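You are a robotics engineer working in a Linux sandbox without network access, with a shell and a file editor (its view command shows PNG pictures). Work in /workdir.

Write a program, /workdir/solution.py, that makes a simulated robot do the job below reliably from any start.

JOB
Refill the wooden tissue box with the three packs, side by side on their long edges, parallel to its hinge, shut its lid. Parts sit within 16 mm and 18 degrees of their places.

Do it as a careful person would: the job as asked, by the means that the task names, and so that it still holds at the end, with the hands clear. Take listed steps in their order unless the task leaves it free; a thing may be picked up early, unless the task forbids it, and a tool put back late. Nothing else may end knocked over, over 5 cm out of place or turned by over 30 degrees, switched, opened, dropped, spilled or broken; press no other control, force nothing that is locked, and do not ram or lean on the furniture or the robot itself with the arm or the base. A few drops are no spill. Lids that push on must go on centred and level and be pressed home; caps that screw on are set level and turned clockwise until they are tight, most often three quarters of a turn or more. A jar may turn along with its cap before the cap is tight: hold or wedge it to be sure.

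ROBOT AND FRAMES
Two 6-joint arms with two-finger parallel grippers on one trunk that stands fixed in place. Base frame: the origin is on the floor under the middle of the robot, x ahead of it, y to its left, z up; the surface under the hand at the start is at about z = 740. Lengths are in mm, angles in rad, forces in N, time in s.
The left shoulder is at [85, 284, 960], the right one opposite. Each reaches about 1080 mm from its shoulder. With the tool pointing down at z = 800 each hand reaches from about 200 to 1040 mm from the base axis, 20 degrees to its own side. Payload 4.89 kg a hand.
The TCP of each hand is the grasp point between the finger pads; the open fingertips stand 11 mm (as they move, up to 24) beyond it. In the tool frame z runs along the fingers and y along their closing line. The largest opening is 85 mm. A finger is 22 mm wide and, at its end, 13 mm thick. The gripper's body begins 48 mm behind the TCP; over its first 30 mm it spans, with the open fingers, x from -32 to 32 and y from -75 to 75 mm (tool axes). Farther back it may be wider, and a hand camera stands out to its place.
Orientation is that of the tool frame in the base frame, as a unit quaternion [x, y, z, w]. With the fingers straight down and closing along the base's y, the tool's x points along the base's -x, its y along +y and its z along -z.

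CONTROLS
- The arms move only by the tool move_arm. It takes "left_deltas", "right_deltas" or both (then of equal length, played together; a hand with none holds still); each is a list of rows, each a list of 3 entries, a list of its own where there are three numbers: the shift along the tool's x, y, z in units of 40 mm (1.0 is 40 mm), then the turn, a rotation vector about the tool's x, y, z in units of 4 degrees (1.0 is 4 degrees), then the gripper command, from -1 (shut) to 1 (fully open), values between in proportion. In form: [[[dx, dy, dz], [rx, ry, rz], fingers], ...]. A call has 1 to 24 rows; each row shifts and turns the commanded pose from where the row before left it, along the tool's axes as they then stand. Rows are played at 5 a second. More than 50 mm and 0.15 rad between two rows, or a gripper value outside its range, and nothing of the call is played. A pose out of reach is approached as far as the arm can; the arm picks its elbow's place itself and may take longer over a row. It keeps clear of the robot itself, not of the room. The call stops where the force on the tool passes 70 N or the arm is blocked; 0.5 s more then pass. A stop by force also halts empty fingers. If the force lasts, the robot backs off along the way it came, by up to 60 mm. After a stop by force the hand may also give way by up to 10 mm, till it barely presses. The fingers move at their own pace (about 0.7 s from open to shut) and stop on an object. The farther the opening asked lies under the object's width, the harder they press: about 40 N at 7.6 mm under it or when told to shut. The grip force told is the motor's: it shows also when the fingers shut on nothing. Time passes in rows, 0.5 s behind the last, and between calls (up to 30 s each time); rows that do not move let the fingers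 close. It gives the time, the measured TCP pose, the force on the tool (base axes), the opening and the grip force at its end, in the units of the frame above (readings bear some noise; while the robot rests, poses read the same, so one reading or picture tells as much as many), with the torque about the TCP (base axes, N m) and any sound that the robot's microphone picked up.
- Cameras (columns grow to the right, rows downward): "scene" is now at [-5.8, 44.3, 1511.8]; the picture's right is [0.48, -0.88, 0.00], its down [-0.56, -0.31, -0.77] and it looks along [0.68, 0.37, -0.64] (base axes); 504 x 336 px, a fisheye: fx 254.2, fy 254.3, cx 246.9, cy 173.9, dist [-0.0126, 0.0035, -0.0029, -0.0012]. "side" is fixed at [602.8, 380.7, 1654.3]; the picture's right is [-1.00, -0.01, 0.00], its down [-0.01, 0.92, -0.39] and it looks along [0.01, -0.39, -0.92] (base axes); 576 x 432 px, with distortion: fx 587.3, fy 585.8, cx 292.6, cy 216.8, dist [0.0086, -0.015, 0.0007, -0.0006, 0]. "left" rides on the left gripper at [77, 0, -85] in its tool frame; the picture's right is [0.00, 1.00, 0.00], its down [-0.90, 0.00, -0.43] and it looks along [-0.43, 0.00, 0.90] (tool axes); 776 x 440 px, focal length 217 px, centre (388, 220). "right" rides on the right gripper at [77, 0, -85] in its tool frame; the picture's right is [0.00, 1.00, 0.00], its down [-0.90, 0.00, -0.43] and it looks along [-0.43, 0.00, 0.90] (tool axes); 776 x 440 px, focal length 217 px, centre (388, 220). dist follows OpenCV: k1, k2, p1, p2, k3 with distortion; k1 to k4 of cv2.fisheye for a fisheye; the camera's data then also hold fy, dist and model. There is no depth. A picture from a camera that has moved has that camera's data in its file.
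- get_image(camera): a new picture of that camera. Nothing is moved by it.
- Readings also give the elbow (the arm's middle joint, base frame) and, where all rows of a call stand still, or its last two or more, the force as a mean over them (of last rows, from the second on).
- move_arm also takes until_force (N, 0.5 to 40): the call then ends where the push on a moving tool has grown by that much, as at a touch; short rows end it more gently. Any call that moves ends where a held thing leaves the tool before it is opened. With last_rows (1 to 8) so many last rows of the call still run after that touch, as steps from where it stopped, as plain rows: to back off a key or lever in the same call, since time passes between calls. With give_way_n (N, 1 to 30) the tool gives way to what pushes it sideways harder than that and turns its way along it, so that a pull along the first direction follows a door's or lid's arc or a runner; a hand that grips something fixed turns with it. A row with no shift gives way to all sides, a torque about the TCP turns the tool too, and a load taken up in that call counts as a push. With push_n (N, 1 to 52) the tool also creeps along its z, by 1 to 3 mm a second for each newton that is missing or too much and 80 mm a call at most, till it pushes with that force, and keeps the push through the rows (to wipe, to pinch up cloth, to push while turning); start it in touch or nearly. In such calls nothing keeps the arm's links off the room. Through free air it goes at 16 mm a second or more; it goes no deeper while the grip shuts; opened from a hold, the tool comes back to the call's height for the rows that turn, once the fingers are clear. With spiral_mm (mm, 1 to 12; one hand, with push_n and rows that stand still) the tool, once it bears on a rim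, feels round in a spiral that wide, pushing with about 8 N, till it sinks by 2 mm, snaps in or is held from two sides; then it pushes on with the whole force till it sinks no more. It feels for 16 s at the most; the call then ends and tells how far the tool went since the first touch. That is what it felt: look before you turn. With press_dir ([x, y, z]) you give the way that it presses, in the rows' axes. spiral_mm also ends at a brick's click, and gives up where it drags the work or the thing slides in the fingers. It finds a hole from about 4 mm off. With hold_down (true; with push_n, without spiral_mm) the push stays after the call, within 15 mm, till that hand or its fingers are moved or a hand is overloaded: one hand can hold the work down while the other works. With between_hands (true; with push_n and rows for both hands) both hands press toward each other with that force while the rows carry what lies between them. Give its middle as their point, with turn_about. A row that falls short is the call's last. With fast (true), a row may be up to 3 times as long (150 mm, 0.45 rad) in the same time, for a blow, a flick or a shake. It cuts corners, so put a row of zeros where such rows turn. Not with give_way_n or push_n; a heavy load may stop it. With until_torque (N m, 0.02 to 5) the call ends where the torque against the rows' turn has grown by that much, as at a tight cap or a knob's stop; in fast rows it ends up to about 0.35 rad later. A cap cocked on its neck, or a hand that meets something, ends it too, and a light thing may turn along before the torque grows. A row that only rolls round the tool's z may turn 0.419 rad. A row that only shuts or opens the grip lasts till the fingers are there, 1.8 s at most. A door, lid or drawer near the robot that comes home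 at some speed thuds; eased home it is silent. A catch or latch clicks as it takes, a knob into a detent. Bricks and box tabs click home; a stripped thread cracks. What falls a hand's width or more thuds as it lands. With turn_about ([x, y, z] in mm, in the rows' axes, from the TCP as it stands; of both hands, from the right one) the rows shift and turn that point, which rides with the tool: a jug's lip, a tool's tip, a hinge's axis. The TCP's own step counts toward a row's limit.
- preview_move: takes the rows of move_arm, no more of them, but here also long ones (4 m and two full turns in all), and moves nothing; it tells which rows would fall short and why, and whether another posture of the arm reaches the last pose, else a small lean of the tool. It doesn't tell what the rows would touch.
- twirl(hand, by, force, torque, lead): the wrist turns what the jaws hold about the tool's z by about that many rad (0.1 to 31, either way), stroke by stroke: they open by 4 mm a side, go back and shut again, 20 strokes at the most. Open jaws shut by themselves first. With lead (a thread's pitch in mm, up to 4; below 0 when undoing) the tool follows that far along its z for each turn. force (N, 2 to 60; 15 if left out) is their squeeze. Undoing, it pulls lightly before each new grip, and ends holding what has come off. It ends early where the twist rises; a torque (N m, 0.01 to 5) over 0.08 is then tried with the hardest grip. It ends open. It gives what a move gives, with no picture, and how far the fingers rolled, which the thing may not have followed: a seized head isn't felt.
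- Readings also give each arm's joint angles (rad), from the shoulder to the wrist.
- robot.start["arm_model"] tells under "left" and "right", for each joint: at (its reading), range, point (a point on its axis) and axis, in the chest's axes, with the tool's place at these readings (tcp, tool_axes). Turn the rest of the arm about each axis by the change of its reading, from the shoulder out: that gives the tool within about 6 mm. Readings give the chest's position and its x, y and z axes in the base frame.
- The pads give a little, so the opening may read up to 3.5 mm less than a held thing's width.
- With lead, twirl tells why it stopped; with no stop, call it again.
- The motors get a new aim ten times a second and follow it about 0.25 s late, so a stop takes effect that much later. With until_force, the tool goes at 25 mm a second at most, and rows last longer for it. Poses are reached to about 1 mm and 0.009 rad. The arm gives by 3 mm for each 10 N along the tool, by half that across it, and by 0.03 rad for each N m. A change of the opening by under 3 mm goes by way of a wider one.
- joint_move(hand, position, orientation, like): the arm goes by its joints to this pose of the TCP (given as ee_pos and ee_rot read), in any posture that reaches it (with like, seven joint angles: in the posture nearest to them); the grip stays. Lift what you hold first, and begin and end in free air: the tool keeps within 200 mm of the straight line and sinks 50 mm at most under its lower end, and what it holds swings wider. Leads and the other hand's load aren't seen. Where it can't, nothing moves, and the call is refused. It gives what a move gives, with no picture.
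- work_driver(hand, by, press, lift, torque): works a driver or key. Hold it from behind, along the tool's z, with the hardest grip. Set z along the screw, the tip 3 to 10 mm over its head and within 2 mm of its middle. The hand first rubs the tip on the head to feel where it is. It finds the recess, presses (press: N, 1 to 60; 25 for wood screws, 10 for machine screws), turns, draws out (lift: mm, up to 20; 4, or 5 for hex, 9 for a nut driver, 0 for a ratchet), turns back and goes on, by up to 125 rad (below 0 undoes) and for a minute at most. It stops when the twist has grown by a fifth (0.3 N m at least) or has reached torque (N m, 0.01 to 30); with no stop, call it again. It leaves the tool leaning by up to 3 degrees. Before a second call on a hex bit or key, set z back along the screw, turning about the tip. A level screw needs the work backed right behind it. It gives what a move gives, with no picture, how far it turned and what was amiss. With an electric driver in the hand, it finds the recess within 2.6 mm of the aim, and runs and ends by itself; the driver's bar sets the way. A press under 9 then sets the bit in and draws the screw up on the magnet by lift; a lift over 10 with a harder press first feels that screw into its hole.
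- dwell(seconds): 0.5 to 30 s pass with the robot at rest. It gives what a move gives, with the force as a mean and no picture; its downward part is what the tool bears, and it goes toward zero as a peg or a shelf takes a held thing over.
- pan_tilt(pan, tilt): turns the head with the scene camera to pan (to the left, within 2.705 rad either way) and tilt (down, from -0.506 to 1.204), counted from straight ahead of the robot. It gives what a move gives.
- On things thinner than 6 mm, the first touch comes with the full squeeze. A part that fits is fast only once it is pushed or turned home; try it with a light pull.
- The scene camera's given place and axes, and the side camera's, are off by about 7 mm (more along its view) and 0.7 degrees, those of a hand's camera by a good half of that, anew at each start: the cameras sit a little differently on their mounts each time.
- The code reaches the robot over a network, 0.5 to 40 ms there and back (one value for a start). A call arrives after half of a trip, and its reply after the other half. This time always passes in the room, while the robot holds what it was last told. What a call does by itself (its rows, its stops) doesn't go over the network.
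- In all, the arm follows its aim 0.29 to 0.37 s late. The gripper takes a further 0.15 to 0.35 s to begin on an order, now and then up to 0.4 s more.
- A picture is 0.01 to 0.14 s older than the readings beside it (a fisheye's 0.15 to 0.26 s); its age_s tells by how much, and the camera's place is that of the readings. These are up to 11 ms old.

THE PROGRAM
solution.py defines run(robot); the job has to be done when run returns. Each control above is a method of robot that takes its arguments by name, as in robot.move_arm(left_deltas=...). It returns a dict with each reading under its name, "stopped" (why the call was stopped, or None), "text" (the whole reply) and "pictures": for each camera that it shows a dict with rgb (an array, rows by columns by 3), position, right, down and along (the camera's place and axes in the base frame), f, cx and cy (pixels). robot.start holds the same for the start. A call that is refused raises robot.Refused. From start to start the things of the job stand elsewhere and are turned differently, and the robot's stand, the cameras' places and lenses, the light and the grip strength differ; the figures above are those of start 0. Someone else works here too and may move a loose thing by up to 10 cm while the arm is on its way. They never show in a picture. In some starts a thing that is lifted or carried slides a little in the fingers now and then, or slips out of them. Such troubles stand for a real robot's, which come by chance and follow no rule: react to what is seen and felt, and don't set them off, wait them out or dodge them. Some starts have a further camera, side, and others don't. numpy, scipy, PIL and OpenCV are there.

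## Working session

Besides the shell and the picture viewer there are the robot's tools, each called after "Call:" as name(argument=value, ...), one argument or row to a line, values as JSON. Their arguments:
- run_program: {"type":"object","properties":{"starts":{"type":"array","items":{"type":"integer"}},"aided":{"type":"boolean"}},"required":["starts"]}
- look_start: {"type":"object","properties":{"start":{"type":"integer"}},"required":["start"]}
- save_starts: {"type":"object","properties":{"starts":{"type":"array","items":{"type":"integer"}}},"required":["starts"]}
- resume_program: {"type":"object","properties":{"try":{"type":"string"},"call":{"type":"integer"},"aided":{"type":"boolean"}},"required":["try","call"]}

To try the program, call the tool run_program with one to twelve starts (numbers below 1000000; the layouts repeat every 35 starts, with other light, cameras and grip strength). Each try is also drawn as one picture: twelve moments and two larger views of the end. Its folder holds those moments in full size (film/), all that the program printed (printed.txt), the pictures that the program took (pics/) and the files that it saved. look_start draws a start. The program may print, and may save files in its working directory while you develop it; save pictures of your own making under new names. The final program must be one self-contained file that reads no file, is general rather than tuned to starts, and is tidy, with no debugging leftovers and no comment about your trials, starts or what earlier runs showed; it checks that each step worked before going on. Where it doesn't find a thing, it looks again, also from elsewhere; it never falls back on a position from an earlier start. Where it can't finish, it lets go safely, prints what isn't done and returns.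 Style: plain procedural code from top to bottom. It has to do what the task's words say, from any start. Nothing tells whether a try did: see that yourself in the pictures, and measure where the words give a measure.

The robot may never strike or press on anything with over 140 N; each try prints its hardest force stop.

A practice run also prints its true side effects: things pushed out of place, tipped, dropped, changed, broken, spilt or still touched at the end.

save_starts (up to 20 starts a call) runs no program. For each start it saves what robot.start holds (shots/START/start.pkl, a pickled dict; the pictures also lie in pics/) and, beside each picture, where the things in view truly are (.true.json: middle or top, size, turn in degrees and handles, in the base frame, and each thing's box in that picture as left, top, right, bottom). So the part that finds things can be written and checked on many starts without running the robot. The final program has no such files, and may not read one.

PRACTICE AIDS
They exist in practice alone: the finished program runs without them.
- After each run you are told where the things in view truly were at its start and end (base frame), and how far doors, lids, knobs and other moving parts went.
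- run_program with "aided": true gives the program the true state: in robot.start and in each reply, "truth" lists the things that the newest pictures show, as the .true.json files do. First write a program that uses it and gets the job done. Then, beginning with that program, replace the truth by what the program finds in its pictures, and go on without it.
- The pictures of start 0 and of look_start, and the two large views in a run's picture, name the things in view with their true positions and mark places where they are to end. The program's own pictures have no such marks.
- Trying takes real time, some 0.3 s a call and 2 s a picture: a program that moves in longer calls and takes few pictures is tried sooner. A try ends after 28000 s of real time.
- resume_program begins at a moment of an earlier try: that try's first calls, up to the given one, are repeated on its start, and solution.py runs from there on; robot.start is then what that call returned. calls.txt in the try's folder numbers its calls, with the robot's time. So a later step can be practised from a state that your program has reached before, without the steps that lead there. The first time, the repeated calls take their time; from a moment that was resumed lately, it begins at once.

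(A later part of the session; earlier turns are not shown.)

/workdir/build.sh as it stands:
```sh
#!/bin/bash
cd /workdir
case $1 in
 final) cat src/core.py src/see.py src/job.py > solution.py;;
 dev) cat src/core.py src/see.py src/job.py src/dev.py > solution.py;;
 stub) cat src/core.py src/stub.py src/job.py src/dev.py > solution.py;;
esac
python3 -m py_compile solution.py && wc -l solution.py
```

```bash
cd /workdir && sed -n 1,300p src/job.py
```

```text
# ---------------------------------------------------------------- the lid

def at_lid_edge(angle, lean, opening, depth, inward=0.0):
    """Tool pose in the box frame: the front pad at the lid's front edge, its tip that deep beyond it."""
    corner = hinge(angle) @ [0, -LID_LENGTH, -3, 1]
    return (shift(*corner[:3]) @ shift(0, inward, 0) @ turn(-lean, 0, 0) @ DOWN
            @ shift(0, opening / 2, depth - tip(opening)))


def lid_tool(hand, *edge):
    """The same pose in the base frame, the hand the way round that suits its wrist."""
    flip = HALF_TURN if abs(wrist_roll(hand, now["box"] @ DOWN)) > 90 else np.eye(4)
    return within_reach(hand, now["box"] @ at_lid_edge(*edge) @ flip, pivot=5)


def box_stayed(before):
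    return distance(before, now["box"]) < 12 and before[:3, 0] @ now["box"][:3, 0] > 0.98


def approach_box(hand, *edge):
    """Bring the empty hand to a pose over the box and measure the box from there, following it if it has moved."""
    for _ in range(4):
        before = now["box"]
        arrived = travel(use(hand), lid_tool(hand, *edge), edge[2])
        if not see_box(hand):
            if not survey():
                return False
        elif arrived and box_stayed(before):
            return True
    return False


def inspect_box(hand):
    return approach_box(hand, 0, 0, 60, -130, -25)


def straddle_strip(hand, depth):
    """One finger goes before the shut lid, the other into its hole."""
    return (approach_box(hand, 0, 8, 56, -55, -7) and now["lid"] < 60
            and move(hand, [lid_tool(hand, 0, 8, 56, -14, -7)], 56, step=15)
            and move(hand, [lid_tool(hand, 0, 8, 56, depth, -7)], 56, step=5, until_force=4))


def pinch_lightly(hand):
    """Hold the strip so lightly that it swivels between the pads and the box stays down. Returns the opening."""
    opening = STRIP - 1.15
    for _ in range(12):
        set_fingers(hand, opening)
        move(hand, [], opening, rest=4)
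        force = reading(hand, "gripper_force")
        if 1.5 <= force <= 4.3:
            return opening
        opening += np.clip((force - 3) / 9, -0.3, 0.6)
        set_fingers(hand, 50)
    return None


def slide_box(hand, place):
    """Slide the shut box over the table by the strip of its lid."""
    if straddle_strip(hand, -1):
        way = shift(*place - now["box"][:3, 3])
        move(hand, [within_reach(hand, way @ tool_pose(hand), pivot=5)], STRIP + 1, step=3, until_force=20)
        now["box"] = way @ now["box"]
    let_go(hand, 56)


def on_lid_arc(hand, angle):
    return lid_tool(hand, angle, 8, 41, 14, np.clip((angle - 20) * 0.15, 0, 3))


def raise_lid(hand):
    """Lift the shut lid by its strip, then push it on with the front finger."""
    opening = pinch_lightly(hand) if straddle_strip(hand, 14) else None
    if opening is None:
        return let_go(hand, 56)
    for start, end in (0, 12), (12, 36), (36, 63):
        way = [on_lid_arc(hand, angle) for angle in range(start + 3, end + 1, 3)]
        while way and not move(hand, way, opening, rest=0):
            way = way[1 + int(np.argmin([distance(pose, tool_pose(hand)) for pose in way])):]
        now["reply"] = now["robot"].dwell(seconds=1)
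        if not -1.45 < reading(hand, "mean force")[2] < 3:      # the box is coming along, or the lid is stuck
            move(hand, [on_lid_arc(hand, angle) for angle in range(end - 3, -1, -3)], opening)
            return let_go(hand, 56)
    move(hand, [lid_tool(hand, 63, 8, 20, 14, 3)], 20, rest=3)
    move(hand, [lid_tool(hand, a, (102 - a) / 5, 20, 14, 1) for a in range(66, 103, 3)], 20)
    now["lid"] = LID_OPEN
    let_go(hand, 26, 40)


def push_lid_back(hand):
    """Push the standing lid on to its stop."""
    angle = now["lid"]
    travel(hand, lid_tool(hand, angle, 0, 40, -25, -16), 40)
    if move(hand, [lid_tool(hand, angle, 0, 40, 14, -16)], 40, step=6, until_force=3):
        move(hand, [lid_tool(hand, a, 0, 40, 14, -2) for a in np.linspace(angle, LID_OPEN, 6)], 40, step=5)
        move(hand, [lid_tool(hand, LID_OPEN, 0, 40, 14, -10)], 40, step=5)
    let_go(hand, 40, 40)


def lower_lid(hand):
    """Draw the lid over by its top edge and let it down against the front finger."""
    angle = now["lid"]
    travel(hand, lid_tool(hand, angle, 0, 26, -25, -10), 26)
    if move(hand, [lid_tool(hand, angle, 0, 26, 16, -10)], 26, step=6, until_force=3):
        move(hand, [lid_tool(hand, a, 0, 22, 17, -10 + (angle - a) / 5) for a in np.linspace(angle, 62, 14)], 22)
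        move(hand, [lid_tool(hand, 60, 0, 56, 15, 0)], 56, step=6)
        arc = [(a, np.interp(a, [10, 25, 60], [0, -6, 0]), 56, np.interp(a, [0, 20, 60], [3, 9, 14]),
                np.interp(a, [0, 16, 30], [9, 2, 1])) for a in [*range(56, 20, -4), *np.linspace(20, 0, 13)]]
        move(hand, [lid_tool(hand, *edge) for edge in arc], 56, rest=5)
        move(hand, [shift(*-5 * now["box"][:3, 1]) @ tool_pose(hand)], 56, step=2)
        now["lid"] = 0.0
    let_go(hand, 56)


def shut_lid(hand):
    for _ in range(3):
        if now["lid"] > 60:
            lower_lid(use(hand))
        if inspect_box(hand) and now["lid"] < 3:
            return True
    return False


# ---------------------------------------------------------------- the packs

def in_box(middle, bottom):
    """Pack pose in the box frame. Near the hinge it tips forward on its lower edge, to keep the hand off the lid."""
    lean = np.clip((middle + 17) / 2.1, 0, 20)
    return shift(0, middle - PACK[1], bottom) @ turn(lean, 0, 0) @ shift(0, PACK[1], PACK[2])


def reach_at_box(hand, hold=None):
    """The spare reach over all poses in which a pack goes in; hold is the tool in the pack's frame."""
    if hold is None:
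        hold = shift(0, 0, PACK[2] - GRIP_DEPTH + tip(2 * PACK[1])) @ DOWN
    poses = in_box(-34, 8), in_box(-18, 8), in_box(4, -66)
    return min(spare_reach(hand, now["box"] @ pose @ hold) for pose in poses)


def box_hand():
    return max(SIDE, key=lambda hand: min(reach_at_box(hand), 25) + (hand == "right"))


def faces(pack):
    """Where a block in the box frame begins and ends, on the way from the front to the hinge."""
    half = np.abs(pack[1, :3]).sum()
    return pack[1, 3] - half, pack[1, 3] + half


def gaps():
    """Both ends of the room before each pack in the box, and behind the last one."""
    ends = [INNER_FRONT, *itertools.chain(*map(faces, now["stowed"])), -INNER_FRONT]
    return list(zip(ends[::2], ends[1::2]))


def free_slot():
    """The foremost gap that takes a pack and is not too near the lid, or None."""
    return next(((front, back) for front, back in gaps() if back - front > 2 * PACK[1] + 3 and front < -5), None)


def entry():
    """Where the next pack goes in: upright and far back if the gap allows, with room for the fingers."""
    front, back = free_slot()
    play = (back - front) / 2 - PACK[1]
    return np.clip(-19, front + PACK[1] + min(play, 4), back - PACK[1] - min(play, 11))


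def grasp_on(pack, offset, pitch, roll, depth):
    """Tool pose that grips the pack across its y, from above."""
    half = sizes(pack)
    back = tip(2 * half[1]) - depth + 8 * abs(np.sin(np.radians(pitch)))
    return frame_of(pack) @ shift(offset, 0, half[2]) @ turn(roll, 0, 0) @ turn(0, pitch, 0) @ shift(0, 0, back) @ DOWN


def best_turn(hand, hold):
    """The pack looks alike after a half turn: the hold, of these two, that suits the arm at the box."""
    def trouble(option):
        wrist = abs(wrist_roll(hand, now["box"] @ option))
        return wrist / 10 + 100 * (wrist > 160) + 20 * max(0, -reach_at_box(hand, option))
    return min((hold, HALF_TURN @ hold), key=trouble)


def grasp_options(pack, for_box):
    """Costs, offsets, pitches, rolls and depths. A fallen pack is taken aslant at one end, to be turned up."""
    if on_long_edge(pack):
        rolls = range(-6, 7, 6) if for_box else range(-24, 25, 6)
        pitches = range(-18, 19, 6) if for_box else range(-30, 31, 6)
        return [(abs(offset) / 8 + abs(pitch) / 4 + abs(roll) / 3 + less, offset, pitch, roll, GRIP_DEPTH - less)
                for offset, pitch, roll, less in itertools.product(range(-42, 43, 14), pitches, rolls, (0, 8))]
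    return [] if for_box else [(abs(pitch - 42) / 6 + abs(roll) / 3, end * (sizes(pack)[0] - 12), end * pitch, roll, 28)
                               for end, pitch, roll in itertools.product((1, -1), range(30, 61, 6), range(-18, 19, 6))]


def plan_grasp(hand, pack, for_box):
    """The cheapest clear grasp as (cost, tool, opening, stance), or None. For the box it must also allow stowing."""
    others, best = obstacles(without=pack) + [span(0, 2000, -1000, 1000, 0, TABLE + 2)], None
    stances = [stance(pack, z) for z in range(3) if abs(frame_of(pack)[2, z]) > 0.35]
    options = [(cost + 10 * (1 - frame_of(block)[2, 2]), block, *grasp)
               for block in stances for cost, *grasp in grasp_options(block, for_box)]
    for cost, block, offset, pitch, roll, depth in sorted(options, key=lambda option: option[0]):
        if best and cost >= best[0]:
            break
        tool, width = grasp_on(block, offset, pitch, roll, depth), 2 * sizes(block)[1]
        if (tool[2, 2] > -0.4 or spare_reach(hand, shift(0, 0, 20) @ tool) < 0
                or any(distance(tool, miss) < 12 for miss in now["misses"])):
            continue
        hold = np.linalg.inv(frame_of(block)) @ grasp_on(block, offset, pitch, 0, depth)
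        if for_box and max(reach_at_box(hand, hold), reach_at_box(hand, HALF_TURN @ hold)) < -4:
            continue
        for flip, extra in itertools.product((np.eye(4), HALF_TURN), (28, 18, 9)):
            opening = min(85, width + extra)
            wrist = abs(wrist_roll(hand, tool @ flip))
            swept = (tool, width), (tool, opening), (raised(hand, tool, 890), opening)
            room = gap([part for pose, fingers in swept for part in limb_blocks(hand, pose @ flip, fingers)], others)
            total = cost + wrist / 60 + (28 - extra) / 6 + 4 * max(0, 4 - room)
            least_room = -5 if over_box(pack) and extra < 10 else 1     # in the box the fingertips may wedge in
            if wrist < 160 and room > least_room and (best is None or total < best[0]):
                best = total, tool @ flip, opening, block
    return best


def squeeze(load):
    return 2 * sizes(load)[1] - SQUEEZE


def holding(hand, load):
    return -4 < reading(hand, "opening") - 2 * sizes(load)[1] < 9 and reading(hand, "gripper_force") > 8


def overlap(load):
    """How far the fingertips reach down the held pack."""
    return sizes(load)[2] - (np.linalg.inv(frame_of(load)) @ [0, 0, tip(2 * sizes(load)[1]), 1])[2]


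def lower_onto(hand, tool, load):
    """Lower the held pack till it touches, at about this tool pose, and let go."""
    move(hand, [shift(0, 0, 35) @ tool], squeeze(load), step=15)
    move(hand, [shift(0, 0, -12) @ tool], squeeze(load), step=4, until_force=3)
    if holding(hand, load) and not over_box(tool):
        now["packs"].append(upright(tool_pose(hand) @ load))
    let_go(hand, min(85, 2 * sizes(load)[1] + 22), 80)


def approach_pack(hand, pack, for_box):
    """Bring the hand before the pack and measure it from there, following it if it has moved. Returns it and a plan."""
    plan = plan_grasp(hand, pack, for_box)
    for attempt in range(5):
        _, tool, opening, _ = plan
        above = within_reach(hand, tool @ shift(0, 0, -70))
        if attempt and distance(above, tool_pose(hand)) < 25 and above[:3, 1] @ tool_pose(hand)[:3, 1] > 0.97:
            return pack, plan
        if not travel(hand, above, opening):
            now["misses"].append(tool)
        pack = see_pack(hand, pack)
        plan = None if pack is None else plan_grasp(hand, pack, for_box)
        if plan is None:
            break
    now["misses"].append(tool)
    return None, None


def pick(hand, pack, for_box):
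    """Grip the pack and lift it. Returns it as a block in the tool frame, or None with the hand empty."""
    pack, plan = approach_pack(hand, pack, for_box)
    if plan is None:
        return None
    _, tool, opening, block = plan
    move(hand, [tool @ shift(0, 0, -36)], opening, step=15)
    if move(hand, [tool], opening, step=5, until_force=5):
        set_fingers(hand, squeeze(block))
    if holding(hand, block):
        now["packs"] = [other for other in now["packs"] if other is not pack]
        now["stowed"] = [other for other in now["stowed"] if distance(now["box"] @ other, pack) > 1]
        load = np.linalg.inv(tool_pose(hand)) @ block
        move(hand, [raised(hand, tool_pose(hand), tool[2, 3] + 100)], squeeze(load), step=20)
        if holding(hand, load):
            load = see_load(hand, load)
            if overlap(load) > 7:
                return load
            lower_onto(hand, frame_of(block) @ np.linalg.inv(frame_of(load)), load)
            return None
    else:
        now["misses"].append(tool)
    let_go(hand, opening)
    return None


def make_room(hand, pack):
    """Draw the open box by a wall away from a pack that is too close to it. Returns whether there was a way."""
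    box = np.array(box_blocks(now["box"], now["lid"]))
    way = max((shift(*60 * turn(0, 0, heading)[:3, 0]) for heading in range(0, 360, 30)),
              key=lambda way: gap(way @ box, now["packs"]) + min(0, spare_reach(hand, way @ now["box"] @ DOWN) - 20))
    grips = [now["box"] @ turn(0, 0, wall) @ shift(along, -61, tip(6) - 17) @ DOWN @ flip
             for along, wall, flip in itertools.product((0, 34, -34), (0, 90, -90), (np.eye(4), HALF_TURN))]
    grips = [grip for grip in grips if abs(wrist_roll(hand, grip)) < 150
             and min(spare_reach(hand, shift(0, 0, 40) @ grip), spare_reach(hand, way @ grip)) >= 0
             and gap(limb_blocks(hand, grip, 20), known_packs() + [box[-1]]) > 3
             and gap(limb_blocks(hand, way @ grip, 20), now["packs"]) > 3]
```

```bash
cd /workdir && sed -n 300,560p src/job.py; cat ev.sh; cat t10.py; cat off.py
```

```text
             and gap(limb_blocks(hand, way @ grip, 20), now["packs"]) > 3]
    if gap([pack], box) > 45 or not grips:
        return False
    now.setdefault("home", now["box"][:3, 3])
    if travel(use(hand), shift(0, 0, 40) @ grips[0], 20) and move(hand, grips[:1], 20, step=5, until_force=4):
        set_fingers(hand, 2)
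        move(hand, [way @ grips[0]], 2, step=4, until_force=10)
    let_go(hand, 20)
    return True


def nudge(pack):
    """Push a hemmed-in pack over the table with shut fingers, to free one end. Returns whether there was a way."""
    others, pushes = obstacles(without=pack), []
    heading = np.degrees(np.arctan2(pack[1, 1], pack[0, 1]))
    for hand, quarter, slant, roll in itertools.product(SIDE, range(4), range(-30, 31, 10), (90, -90)):
        course = shift(*pack[:2, 3], TABLE + 22) @ turn(0, 0, heading + 90 * quarter)
        half = np.abs(course[:3, 1] @ pack[:3, :3]).sum()
        pusher = turn(10, 0, 0) @ turn(0, slant, 0) @ DOWN @ turn(0, 0, roll) @ shift(0, 0, -tip(0))
        start, end = (course @ shift(0, y - half - 11, 0) @ pusher for y in (-12, 45))
        way = raised(hand, start, 900), start, end
        if (all(spare_reach(hand, pose) >= 0 and abs(wrist_roll(hand, pose)) < 160 for pose in way)
                and gap([block for pose in way for block in limb_blocks(hand, pose, 0)], others) > 2
                and gap(gripper_blocks(start, 0), [pack]) > 2
                and gap([shift(*45 * course[:3, 1]) @ pack], others) > -3):
            freed = gap([course @ shift(0, half + 45, 0)], others)
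            pushes.append((abs(slant) / 3 + abs(wrist_roll(hand, start)) / 30 - min(freed, 50), hand, way))
    if not pushes:
        return False
    _, hand, (above, start, end) = min(pushes, key=lambda push: push[0])
    if travel(use(hand), above, 0) and move(hand, [start], 0, step=5, until_force=4):
        move(hand, [end], 0, step=5, until_force=4)
        move(hand, [start], 0, step=10)
    let_go(hand, 0, 100)
    return True


def lowest(middle, hold):
    """Tool pose with the pack sunk into the box until the hand comes near something, or the pack near the floor."""
    (front, back), top = free_slot(), BOX_FLOOR + 2 * PACK[2]
    others = [span(-53, 53, INNER_FRONT, front, BOX_FLOOR, top), span(-53, 53, back, -INNER_FRONT, BOX_FLOOR, top),
              *box_blocks(np.eye(4), LID_OPEN + 3)]         # the hand may come close to the lid
    for bottom in np.arange(-30, BOX_FLOOR + 8, -1):
        tool = in_box(middle, bottom) @ hold
        if gap(gripper_blocks(tool, 2 * PACK[1]) + gripper_blocks(tool, 2 * PACK[1] + 6), others) < 3.5:
            break
    return now["box"] @ tool


def carry_to_box(hand, load):
    """Bring the held pack over the front of the box and measure both. Returns the load, or None if that failed."""
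    for rise in 20, 20, 60, 20, 110, 20, 20:
        before, hold = now["box"], best_turn(hand, np.linalg.inv(frame_of(load)))
        above = now["box"] @ in_box(entry(), rise) @ hold
        arrived = travel(hand, within_reach(hand, above, 60), squeeze(load), load)
        if not holding(hand, load):
            return None
        load = see_load(hand, load)
        if see_box(hand, load) and arrived and box_stayed(before) and rise == 20:
            return load
    return None


def stow(hand, load):
    """Put the held pack into the free gap. All but the last move back, to let the fingers down before them."""
    for sideways in (0, 4, -4, 0) if free_slot() else ():
        load = carry_to_box(hand, load)
        if load is None or now["lid"] < 99:
            break
        hold = shift(sideways, 0, 0) @ best_turn(hand, np.linalg.inv(frame_of(load)))
        if reach_at_box(hand, hold) < -12:
            break
        inside = lowest(entry(), hold)
        if move(hand, [now["box"] @ in_box(entry(), 8) @ hold], squeeze(load), step=10):
            move(hand, [inside], squeeze(load), step=5, until_force=4)
        if not holding(hand, load):
            break
        if distance(tool_pose(hand), inside) < 20:
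            if len(now["stowed"]) < 2:
                middles = np.arange(max(4, free_slot()[0] + 48), entry(), -5)[::-1]
                move(hand, [lowest(middle, hold) for middle in middles], squeeze(load), step=8, until_force=6)
            let_go(hand, 40, 70)
            return True
        move(hand, [raised(hand, tool_pose(hand), now["box"][2, 3] + 100)], squeeze(load), step=15)
    return False


def push_home(hand):
    """Reach down into a gap with the shut fingers turned sideways, and slide the packs behind it to the back wall."""
    for index, (front, face) in enumerate(gaps()):
        home = -INNER_FRONT - 2 * PACK[1] * (len(now["stowed"]) - index)
        if front + 27 < face < home - 10:
            break
    else:
        return
    roll = wrist_roll(hand, now["box"] @ DOWN @ turn(0, 0, -90))
    sideways = DOWN @ turn(0, 0, np.clip(roll, -163, 163) - roll - 90) @ shift(0, 0, -tip(0))
    start = max(face - 22, (front + face) / 2)
    above, inside, low, end, back = (
        within_reach(hand, now["box"] @ shift(0, y, z) @ turn(np.clip((y + 30) / 4, 0, 10), 0, 0) @ sideways, tip(0))
        for y, z in ((start, 25), (start, -36), (start + 8, -49), (home - 12, -49), (home - 20, -49)))
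    if travel(hand, above, 0) and move(hand, [inside], 0, step=5, rest=0, until_force=3):
        move(hand, [low, end], 0, step=3, until_force=3)
        move(hand, [back], 0, rest=0)
    let_go(hand, 0, 90)
    inspect_box(hand)


def draw_forward(hand, pack):
    """Pinch a pack in the box against the front wall, so that all the room lies behind it."""
    opening = faces(np.linalg.inv(now["box"]) @ pack)[1] - INNER_FRONT + 14
    if not 48 < opening < 85 or not on_long_edge(pack):
        return False
    if (travel(use(hand), lid_tool(hand, 0, 0, opening, -20, -4), opening)
            and move(hand, [lid_tool(hand, 0, 0, opening, 32, -4)], opening, step=5, until_force=4)):
        move(hand, [lid_tool(hand, 0, 0, 38, 32)], 33, step=2, rest=5)
    let_go(hand, 45, 70)
    return True


def free_spot(hand, load):
    """Tool pose that stands the held pack on a bare, roomy spot which this hand and the one at the box both reach."""
    half, hold, others, partner = sizes(load), np.linalg.inv(frame_of(load)), obstacles(), box_hand()
    poses = spread_over(grid(700, 930, -260, 301, TABLE + half[2], 12), [turn(0, 0, a) for a in range(0, 360, 30)])
    spine = apply(poses, np.linspace(-half * [1, 0, 0], half * [1, 0, 0], 7))
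    bare = cKDTree(now["clutter"][:, :2]).query(spine[..., :2])[0].min(1)
    away = np.linalg.norm(poses[:, :3, 3] - tool_pose(hand)[:3, 3], axis=1)
    from_edge = spine[..., 0].min(1) - now["edge"]
    costs = np.interp(bare, [0, 24, 60], [1200, 40, 0]) + np.interp(from_edge, [20, 70], [200, 0]) + away / 4
    best = np.inf, None
    for cost, pose in zip(np.sort(costs), poses[np.argsort(costs)]):
        if cost > best[0]:
            break
        tool, next_grasp = pose @ hold, pose @ shift(0, 0, half[2]) @ DOWN
        wrist = abs(wrist_roll(hand, tool))
        reach = min(spare_reach(hand, shift(0, 0, 40) @ tool), spare_reach(partner, shift(0, 0, 30) @ next_grasp) + 15)
        cost += 20 * max(0, -reach) + 20 * max(0, wrist - 150) + wrist / 10
        if cost < best[0]:
            room = gap(limb_blocks(hand, tool, 85) + gripper_blocks(next_grasp, 60) + [tool @ load], others)
            best = min(best, (cost + 20 * max(0, 15 - room), tool), key=lambda option: option[0])
    return best[1]


def set_down(hand, load):
    """Stand the held pack on the table; one that was taken lying or on end is turned by a quarter."""
    if not on_long_edge(load):
        load = min((load @ turn(0, angle, 0) for angle in (90, -90)), key=lambda turned: turned[2, 2])
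    tool = free_spot(hand, load)
    travel(hand, within_reach(hand, shift(0, 0, 105) @ tool), squeeze(load), load)
    if holding(hand, load):
        lower_onto(hand, tool, load)


def packs_to_move():
    """Packs that lie badly in the box or block its front come first, then those on the table."""
    wrong = [pack for pack in now["stowed"] if not seated(pack)]
    if not wrong and not free_slot():
        wrong = now["stowed"][:1]
    return [now["box"] @ pack for pack in wrong] or now["packs"]


def free_pack(pack):
    """Make a pack that offers no grasp easier to take. Returns whether there was a way."""
    hand = box_hand()
    tried = draw_forward(hand, pack) if over_box(pack) else make_room(hand, pack) or nudge(pack)
    if tried:
        now.update(packs=[], misses=[])
    return tried


def move_a_pack():
    """Take the handiest pack to the box, or to where it can be taken better. Returns False if none can be moved."""
    packs = packs_to_move()
    plans = [(plan[0] + 30 * (not for_box) + 2 * (hand != box_hand()), index, hand, for_box)
             for index, hand, for_box in itertools.product(range(len(packs)), SIDE, (True, False))
             if (plan := plan_grasp(hand, packs[index], for_box))]
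    if not plans:
        return any(map(free_pack, packs))
    _, index, hand, for_box = min(plans)
    load = pick(use(hand), packs[index], for_box)
    if load is not None and not (for_box and stow(hand, load)) and holding(hand, load):
        set_down(hand, load)
    return True


# ---------------------------------------------------------------- the job

def refill():
    """Open the box and fill it, looking at it before every step. Returns what went wrong, or None."""
    idle = 0
    for _ in range(25):
        hand = box_hand()
        if not inspect_box(hand):
            return "the tissue box was not found"
        if hand != box_hand():
            continue
        if reach_at_box(hand) < (3 if now["lid"] < 60 else -3):       # the box may creep as its lid moves
            place = now["box"][:3, 3]
            now.setdefault("home", place)
            if shut_lid(hand):
                slide_box(hand, place + unit([1, 1, 0] * (ARM_BASE[hand] - place)) * (15 - reach_at_box(hand)))
        elif now["lid"] < 60:
            raise_lid(hand)
        elif len(now["stowed"]) == 3 and all(map(seated, now["stowed"])):
            return None
        elif now["lid"] < 99:
            push_lid_back(hand)
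        else:
            if all(map(seated, now["stowed"])):
                push_home(hand)
            if idle or len(known_packs()) != 3:
                survey()
            idle = 0 if move_a_pack() else idle + 1
            if idle == 3:
                return "no further pack could be found and gripped"
    return "the lid did not open" if now["lid"] < 99 else "the packs did not go in"


def work():
    """Returns what is not done, or None."""
    for hand in SIDE:
        calibrate(hand)
    if not survey():
        return "the tissue box was not found, so it is not refilled"
    trouble = refill()
    if trouble:
        return f"{sum(map(seated, now['stowed']))} of 3 packs are in place and the job is not finished: {trouble}"
    hand = box_hand()
    shut = shut_lid(hand)
    for _ in range(2):
        if shut and "home" in now and np.linalg.norm(now["box"][:3, 3] - now["home"]) > 15:
            slide_box(hand, now["home"])
            shut = shut_lid(hand)
    return None if shut else "the packs are in, but the lid is not shut"


def withdraw(hand):
    """Put down whatever the hand still holds, and take it out of the way."""
    if reading(hand, "gripper_force") > 8 and reading(hand, "opening") > 25:
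        move(hand, [shift(0, 0, TABLE + 30 - tool_pose(hand)[2, 3]) @ tool_pose(hand)], 23, step=5, until_force=3)
        let_go(hand, reading(hand, "opening") + 12, 80)
    park(hand)


def run(robot):
    now.update(robot=robot, reply=robot.start, mount={hand: np.eye(4) for hand in SIDE}, tint={}, box=None,
               lid=0.0, packs=[], stowed=[], misses=[], edge=None, clutter=None)
    try:
        missing = work()
    except Exception as error:      # whatever ends the work, the hands must still let go and come clear
        missing = f"the work broke off before the box was refilled and shut, with {error!r}"
    for hand in SIDE:
        with contextlib.suppress(robot.Refused):
            withdraw(hand)
    print(f"Not done: {missing}." if missing else "Done: the three packs are in the box and its lid is shut.")
#!/bin/bash
# events of runs: ev.sh 023[_start61]
for d in runs/$1*; do echo "== $d $(tail -1 $d/printed.txt | cut -c1-100)"; grep -h "ERR\|NONE\|see_box [0-9]*s False\|left the tool\|DROPPED\|survey [0-9]\|PICK.*False\|draw_forward.let\|nudge.let\|STOP" $d/log.txt | grep -v "raise_lid.*left the tool\|deliberate\|v4 survey.*loose ([^)]*) ([^)]*) ([^)]*)$" | sed -E 's/  */ /g; s/,t0//g; /DROPPED/!s/ p\([^)]*\)//g; s/ box\([^)]*\) lid 104.0//; s/STOP row.*changed.*/STOP/; s/STOP.*left the.*/SLIP/' | cut -c1-${W:-150} | head -${H:-12}; done
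# evaluate all recorded views of runs against truth: t10.py tags runs
exec(open('off.py').read())
E={}
def perr(kind,b,T,f):
    if not T: return print(f,kind,'NO TRUTH')
    t=min(T,key=lambda t:np.linalg.norm(b[:3,3]-t['centre']));F=frame_of(b)
    yaw=np.degrees(np.arctan2(F[1,0],F[0,0]));tilt=np.degrees(np.arccos(min(1,abs(F[2,2]))));tt=t['tilt']%90;tt=min(tt,90-tt)
    e=np.r_[(b[:3,3]-t['centre'])@F[:3,:3],(yaw-t['yaw']+90)%180-90 if t['tilt']<30 else 0,tilt-tt]
    if abs(e[:3]).max()>3.5 or abs(e[3:]).max()>4: print(f,kind,e,sizes(b),t['tilt'],flush=True)
    else: E.setdefault(kind,[]).append(e)
_ft=find_tumbled
def find_tumbled(*a):
    t=time.time();r=_ft(*a)
    if time.time()-t>.3: E.setdefault("tumbled_tried",[]).append([time.time()-t])
    if r is not None: print(f,"TUMBLED",six(frame_of(r)))
    return r
tags=sys.argv[1].split(',')
for run in sys.argv[2:]:
    V=[];now['tint']={}
    for n in (1,2): look(get(f'{run}/v00{n}')['hand'])
    for f in sorted(glob.glob('runs/'+run+'/v*.pkl'))[:int(__import__('os').environ.get('N',60))]:
        f=f[5:].split('_');tag='_'.join(f[2:])[:-4];f='_'.join(f[:2])
        if tag not in tags: continue
        d=get(f);h=d['hand'];box,lid,T=true_things(d['truth'])
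        if tag=='see_load': perr('load',d['tool']@see_load(h,d['load']),T,f)
        if tag=='survey':
            V.append(look(h))
            if len(V)<2: T0=T;continue
            T=T+T0;views=V;V=[]
            ok=locate_box(views,now['box'] is None);now['packs']=locate_loose(views,(830,0),450)
            if len(now['packs'])+len(now['stowed'])<3: print(f,'missing',len(now['packs']),len(now['stowed']))
            for p in now['packs']: perr('survey',p,T,f)
        if tag=='see_box':
            ok=see_box(h,d['load'])
            if d['load'] is None and now['lid']>50:
                n=sum(np.linalg.norm(np.array(t['centre'][:2])-box[:2,3])<66 for t in T)
                if n!=len(now['stowed']): print(f,'count',n,len(now['stowed']))
                for p in now['stowed']: perr('in',now['box']@p,T,f)
        if tag in('see_box','survey') and box is not None and lid is not None:
            e=six(np.linalg.inv(box)@now['box'])[[0,1,5]]
            if not ok or abs(e).max()>2.5 or abs(now['lid']-lid)>4: print(f,tag,ok,e,now['lid'],lid)
            else: E.setdefault(tag+str(lid>50),[]).append(e)
        if tag=='see_pack':
            now['packs']=[];p=see_pack(h,d['pack'])
            if p is None: print(f,'pack none')
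            for q in now['packs']: perr('pack' if q is p else 'other',q,T,f)
for k,e in E.items(): print(k,len(e),'mean',np.mean(e,0),'sd',np.std(e,0),'max',np.abs(e).max(0))
"""offline harness"""
import pickle,glob,time,sys,json
exec(open('/workdir/src/core.py').read()+open(__import__('os').environ.get('SEE','/workdir/src/see.py')).read())
CAST=eval(__import__('os').environ.get('CAST','None'))
np.set_printoptions(suppress=True,linewidth=200,precision=1)
class Fake:
    pics={}
    def get_image(self,camera): return {'pictures':self.pics}
now.update(tint={},robot=Fake(),reply={},box=None,lid=0.,packs=[],stowed=[],mount={h:np.eye(4) for h in SIDE})
def feed(d):
    h=d['hand'];Fake.pics[h]=d['pic']
    now['reply'].update({h+'_ee_pos':d['tool'][:3,3],h+'_ee_rot':Rotation.from_matrix(d['tool'][:3,:3]).as_quat(),h+'_opening':d['opening']})
    return h
def shot(k):
    d=pickle.load(open(f'/workdir/shots/{k}/start.pkl','rb'));Fake.pics=d['pictures'];now['reply']=d
    now.update(tint={},box=None,lid=0.,packs=[],stowed=[],mount={h:np.eye(4) for h in SIDE})
def true_things(things):
    box=None;lid=None;packs=[]
    for t in things:
        if t['name']=='wooden tissue box': box=shift(*t['centre'][:2],832)@turn(0,0,t['yaw'])
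        if t['name']=='tissue box lid': lid=t['now']
        if t['name']=='tissue pack': packs.append(t)
    return box,lid,packs
def six(p): return np.r_[p[:3,3],Rotation.from_matrix(p[:3,:3]).as_rotvec(degrees=True)]
def draw(view,items,crop=None,z=2):
    im=cv2.resize(view['rgb'][...,::-1].astype(np.uint8),None,fx=z,fy=z,interpolation=cv2.INTER_CUBIC)
    for model,pose,col in items:
        free=in_sight(view,pose[None],model['edges'].mean(1),model['solids'])[1][0]
        for e in model['edges'][free]:
            p=((project(view['lens']@pose,e)+.5)*z-.5)*16
            cv2.line(im,tuple(map(int,p[0])),tuple(map(int,(p[0]+p[1]*1.5)/2.5)),col,1,cv2.LINE_AA,4)
    return im if crop is None else im[crop[2]*z:crop[3]*z,crop[0]*z:crop[1]*z]
def tile(ims,n,name='pics/a.png'):
    ims=list(ims)
    while len(ims)%n: ims.append(ims[0]*0)
    cv2.imwrite('/workdir/'+name,np.vstack([np.hstack(ims[i:i+n]) for i in range(0,len(ims),n)]))
def get(f):
    """load 'run/vNNN' with its state"""
    d=pickle.load(open(glob.glob('/workdir/runs/'+f+'*.pkl')[0],'rb'))
    if d['pic']['rgb'].ndim<3: d['pic']['rgb']=cv2.imdecode(d['pic']['rgb'],1)
    if CAST: d['pic']['rgb']=(d['pic']['rgb']*np.array(CAST)).clip(0,255).astype(np.uint8)
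    feed(d);now.update(d['state']);return d
```

```bash
cd /workdir && awk 'length>120{print FILENAME": "FNR}' src/core.py src/see.py src/job.py; ./build.sh dev; df -h /workdir | tail -1; ls runs | tail -3
```

```text
1440 solution.py
/dev/vda        252G  6.7G   75G   9% /
046_start183
046_start184
046_start185
```

Call:
run_program(
  starts=[176,1021,1128,1015,1087,1067],
  aided=true,
)

```text
start 176: the program ran to its end; ended at 284 s after 100 calls; force stops 0; side effects: none; picture: runs/054_start176/film.png
truly, at the start (base frame, mm): wooden tissue box middle [792.0, -107.0, 786.0], turned -116.0 degrees; tissue pack middle [715.0, 109.0, 780.0], turned -87.0 degrees; tissue pack middle [781.0, 112.0, 780.0], turned -87.0 degrees; tissue pack middle [865.0, 103.0, 780.0], turned 94.0 degrees; tissue box lid middle [788.0, -105.0, 829.0], turned to -0.0 degrees (shut 0.0, open 104.0); blue stock tray middle [781.0, 112.0, 748.0], turned -88.0 degrees; red checked tea towel middle [790.0, 438.0, 759.0]
truly, at the end (base frame, mm): wooden tissue box middle [799.0, -109.0, 786.0], turned -116.0 degrees; tissue pack middle [836.0, -127.0, 781.0], turned -116.0 degrees; tissue pack middle [801.0, -110.0, 781.0], turned -116.0 degrees; tissue pack middle [767.0, -92.0, 781.0], turned 65.0 degrees; red checked tea towel middle [790.0, 438.0, 759.0]; yellow dish cloth middle [846.0, -514.0, 762.0]; bamboo linen crate middle [850.0, -540.0, 765.0], turned -90.0 degrees
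truly, parts that move: tissue box lid turns from 0 (shut) to 104 (open) degrees: -0 at the start, -0 to 104 on the way, -0 at the end
Done: the three packs are in the box and its lid is shut.

start 1021: the program ran to its end; ended at 347 s after 126 calls; force stops 0; side effects: none; picture: runs/054_start1021/film.png
truly, at the start (base frame, mm): wooden tissue box middle [752.0, -156.0, 786.0], turned -19.0 degrees; tissue pack middle [671.0, 56.0, 780.0], turned -84.0 degrees; tissue pack middle [761.0, 79.0, 780.0], turned 170.0 degrees; tissue pack middle [926.0, -46.0, 776.0], turned 47.0 degrees; tissue box lid middle [750.0, -160.0, 829.0], turned to -0.0 degrees (shut 0.0, open 104.0); red checked tea towel middle [740.0, 388.0, 759.0]
truly, at the end (base frame, mm): wooden tissue box middle [754.0, -148.0, 786.0], turned -19.0 degrees; tissue pack middle [755.0, -144.0, 781.0], turned 161.0 degrees; tissue pack middle [767.0, -109.0, 781.0], turned 161.0 degrees; tissue pack middle [745.0, -182.0, 781.0], turned 161.0 degrees; red checked tea towel middle [740.0, 388.0, 759.0]; yellow dish cloth middle [796.0, -564.0, 762.0]; bamboo linen crate middle [800.0, -590.0, 765.0], turned -90.0 degrees
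truly, parts that move: tissue box lid turns from 0 (shut) to 104 (open) degrees: -0 at the start, -0 to 104 on the way, -0 at the end
Done: the three packs are in the box and its lid is shut.

start 1128: the program ran to its end; ended at 270 s after 98 calls; force stops 0; side effects: none; picture: runs/054_start1128/film.png
truly, at the start (base frame, mm): wooden tissue box middle [827.0, -131.0, 786.0], turned 100.0 degrees; tissue pack middle [681.0, 40.0, 776.0], turned 85.0 degrees; tissue pack middle [745.0, 183.0, 780.0], turned -89.0 degrees; tissue pack middle [811.0, 184.0, 780.0], turned -89.0 degrees; tissue box lid middle [831.0, -131.0, 829.0], turned to -0.0 degrees (shut 0.0, open 104.0); red checked tea towel middle [790.0, 538.0, 759.0]; blue stock tray middle [745.0, 183.0, 748.0], turned -89.0 degrees; pale divider middle [1003.0, 410.0, 774.0], turned -90.0 degrees
truly, at the end (base frame, mm): wooden tissue box middle [818.0, -135.0, 786.0], turned 100.0 degrees; tissue pack middle [776.0, -139.0, 781.0], turned 100.0 degrees; tissue pack middle [817.0, -135.0, 781.0], turned -81.0 degrees; tissue pack middle [855.0, -130.0, 781.0], turned -81.0 degrees; red checked tea towel middle [790.0, 538.0, 759.0]; yellow dish cloth middle [846.0, -414.0, 762.0]; bamboo linen crate middle [850.0, -440.0, 765.0], turned -90.0 degrees
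truly, parts that move: tissue box lid turns from 0 (shut) to 104 (open) degrees: -0 at the start, -0 to 104 on the way, -0 at the end
Done: the three packs are in the box and its lid is shut.

start 1015: the program ran to its end; ended at 342 s after 117 calls; force stops 0; side effects: none; picture: runs/054_start1015/film.png
truly, at the start (base frame, mm): wooden tissue box middle [707.0, -25.0, 786.0], turned -32.0 degrees; tissue pack middle [607.0, 205.0, 776.0], turned 100.0 degrees; tissue pack middle [768.0, 177.0, 780.0], turned -85.0 degrees; tissue pack middle [834.0, 184.0, 780.0], turned -85.0 degrees; tissue box lid middle [704.0, -29.0, 829.0], turned to -0.0 degrees (shut 0.0, open 104.0); blue stock tray middle [768.0, 177.0, 748.0], turned -85.0 degrees; red checked tea towel middle [740.0, 538.0, 759.0]
truly, at the end (base frame, mm): wooden tissue box middle [711.0, -15.0, 786.0], turned -31.0 degrees; tissue pack middle [731.0, 20.0, 781.0], turned -31.0 degrees; tissue pack middle [712.0, -12.0, 781.0], turned 148.0 degrees; tissue pack middle [692.0, -45.0, 781.0], turned -30.0 degrees; red checked tea towel middle [740.0, 538.0, 759.0]; yellow dish cloth middle [796.0, -414.0, 762.0]; bamboo linen crate middle [800.0, -440.0, 765.0], turned -90.0 degrees
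truly, parts that move: tissue box lid turns from 0 (shut) to 104 (open) degrees: -0 at the start, -0 to 104 on the way, -0 at the end
Done: the three packs are in the box and its lid is shut.

start 1087: the program ran to its end; ended at 297 s after 104 calls; force stops 0; side effects: none; picture: runs/054_start1087/film.png
truly, at the start (base frame, mm): wooden tissue box middle [745.0, -174.0, 786.0], turned -175.0 degrees; tissue pack middle [678.0, 51.0, 780.0], turned -81.0 degrees; tissue pack middle [743.0, 61.0, 780.0], turned -81.0 degrees; tissue pack middle [934.0, 29.0, 776.0], turned -56.0 degrees; tissue box lid middle [745.0, -170.0, 829.0], turned to -0.0 degrees (shut 0.0, open 104.0); red checked tea towel middle [740.0, 388.0, 759.0]; blue stock tray middle [743.0, 61.0, 748.0], turned -81.0 degrees; pale divider middle [953.0, 260.0, 774.0], turned -90.0 degrees
truly, at the end (base frame, mm): wooden tissue box middle [666.0, -140.0, 786.0], turned -172.0 degrees; tissue pack middle [671.0, -179.0, 781.0], turned -172.0 degrees; tissue pack middle [665.0, -143.0, 781.0], turned -172.0 degrees; tissue pack middle [658.0, -106.0, 781.0], turned 9.0 degrees; red checked tea towel middle [740.0, 388.0, 759.0]; yellow dish cloth middle [796.0, -564.0, 762.0]; bamboo linen crate middle [800.0, -590.0, 765.0], turned -90.0 degrees
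truly, parts that move: tissue box lid turns from 0 (shut) to 104 (open) degrees: -0 at the start, -0 to 104 on the way, -0 at the end
Done: the three packs are in the box and its lid is shut.

start 1067: the program ran to its end; ended at 360 s after 123 calls; force stops 0; side effects: none; picture: runs/054_start1067/film.png
truly, at the start (base frame, mm): wooden tissue box middle [873.0, -204.0, 786.0], turned -80.0 degrees; tissue pack middle [747.0, 45.0, 776.0], turned 106.0 degrees; tissue pack middle [876.0, 70.0, 780.0], turned -107.0 degrees; tissue pack middle [967.0, 57.0, 780.0], turned -92.0 degrees; tissue box lid middle [869.0, -204.0, 829.0], turned to -0.0 degrees (shut 0.0, open 104.0); red checked tea towel middle [890.0, 388.0, 759.0]; blue stock tray middle [901.0, 60.0, 748.0], turned -92.0 degrees
truly, at the end (base frame, mm): wooden tissue box middle [883.0, -200.0, 786.0], turned -80.0 degrees; tissue pack middle [922.0, -191.0, 781.0], turned -80.0 degrees; tissue pack middle [884.0, -201.0, 781.0], turned 99.0 degrees; tissue pack middle [846.0, -208.0, 781.0], turned 101.0 degrees
truly, parts that move: tissue box lid turns from 0 (shut) to 104 (open) degrees: -0 at the start, -0 to 104 on the way, -0 at the end
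Done: the three packs are in the box and its lid is shut.
```

```bash
cd /workdir && ./ev.sh 054; grep -h "see_box" runs/054_start1087/log.txt | cut -c1-170 | head -12
```

```text
== runs/054_start1015 Done: the three packs are in the box and its lid is shut.
 v8 survey 27s True (707,-25,832,-3) lid 0 in e0.4 loose (835,186,779,-86,h73) (769,180,778,-85,h73) (607,206,776,-80,h73)
== runs/054_start1021 Done: the three packs are in the box and its lid is shut.
 v22 survey 8s True (751,-157,832,-1) lid 104.0 in (0,5,-51,-0,h73) (0,41,-51,-1,h73) e0.8 loose (924,-47,779,45,h73)
 v25 see_load 1s (-1,1,34,1,t9,h73) overlap 25.9 e7.8 ERR
 291.5 r stow [ 743 -192 904] e50.0 o32.0/42.8 F0.4 in(-1,5,781,0) in(-1,41,781,0) in(4,-36,865,1,t4) STOP
== runs/054_start1067 Done: the three packs are in the box and its lid is shut.
 PICK left (967,56,779,86,h73) False
 254.9 l lower_onto [ 760 -106 815] e11.9 o32.1/19.5 F1.6 in(-2,41,781,0) in(0,2,781,-1) STOP
== runs/054_start1087 Done: the three packs are in the box and its lid is shut.
 v6 see_box 3s True (680,-140,832,) lid 0 in e18.1 ERR
== runs/054_start1128 Done: the three packs are in the box and its lid is shut.
== runs/054_start176 Done: the three packs are in the box and its lid is shut.
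   v5 see_box 3s True (745,-174,832,) lid 0 in  e0.6
   v6 see_box 3s True (680,-140,832,) lid 0 in  e18.1 ERR
   v7 see_box 3s True (662,-131,832,) lid 0 in  e0.3
   v8 see_box 3s True (662,-130,832,) lid 0 in  e0.6
   v9 see_box 3s True (664,-130,832,) lid 104.0 in  e0.7
   v13 see_box 2s True (663,-131,832,) lid 104.0 in  e0.8
   v14 see_box 3s True (663,-131,832,) lid 104.0 in (-0,3,-51,0,t0,h73) e0.9
   v15 see_box 4s True (663,-131,832,) lid 104.0 in (-1,40,-51,0,t0,h73) e0.6
   v19 see_box 2s True (663,-131,832,) lid 104.0 in (-1,40,-51,0,t0,h73) e1.0
   v20 see_box 4s True (664,-131,832,) lid 104.0 in (1,3,-51,-0,t0,h73) (-0,40,-51,-0,t0,h73) e0.4
   v24 see_box 3s True (664,-131,832,) lid 104.0 in (1,3,-51,-0,t0,h73) (-0,40,-51,-0,t0,h73) e0.4
   v25 see_box 5s True (663,-131,832,) lid 104.0 in (2,-35,-51,1,t0,h73) (1,3,-51,-1,t0,h73) (-1,39,-51,0,t0,h73) e0.8
```

```bash
cd /workdir && ./build.sh final && cp solution.py final_055.py; head -30 runs/046_start183/calls.txt | cut -c1-200; ls runs/046_start183
```

```text
1372 solution.py
1 0.1 s get_image
2 0.5 s get_image
3 3.4 s move_arm
4 5.7 s move_arm
5 5.8 s get_image
6 6.1 s get_image
7 23.6 s move_arm
8 29.1 s move_arm
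9 29.2 s get_image
10 33.5 s move_arm
11 33.6 s get_image
12 37.7 s move_arm
13 40.0 s move_arm
14 42.3 s move_arm
15 43.8 s move_arm
16 45.3 s move_arm
17 46.8 s dwell
18 49.1 s move_arm
19 50.6 s dwell
20 53.2 s move_arm
21 54.7 s dwell
22 56.2 s move_arm
23 59.9 s move_arm
24 62.2 s move_arm
25 63.9 s move_arm
26 66.8 s move_arm
27 66.8 s get_image
28 77.3 s move_arm
29 77.4 s get_image
30 81.8 s move_arm
calls.txt
film
film.png
pics
printed.txt
solution.py
```

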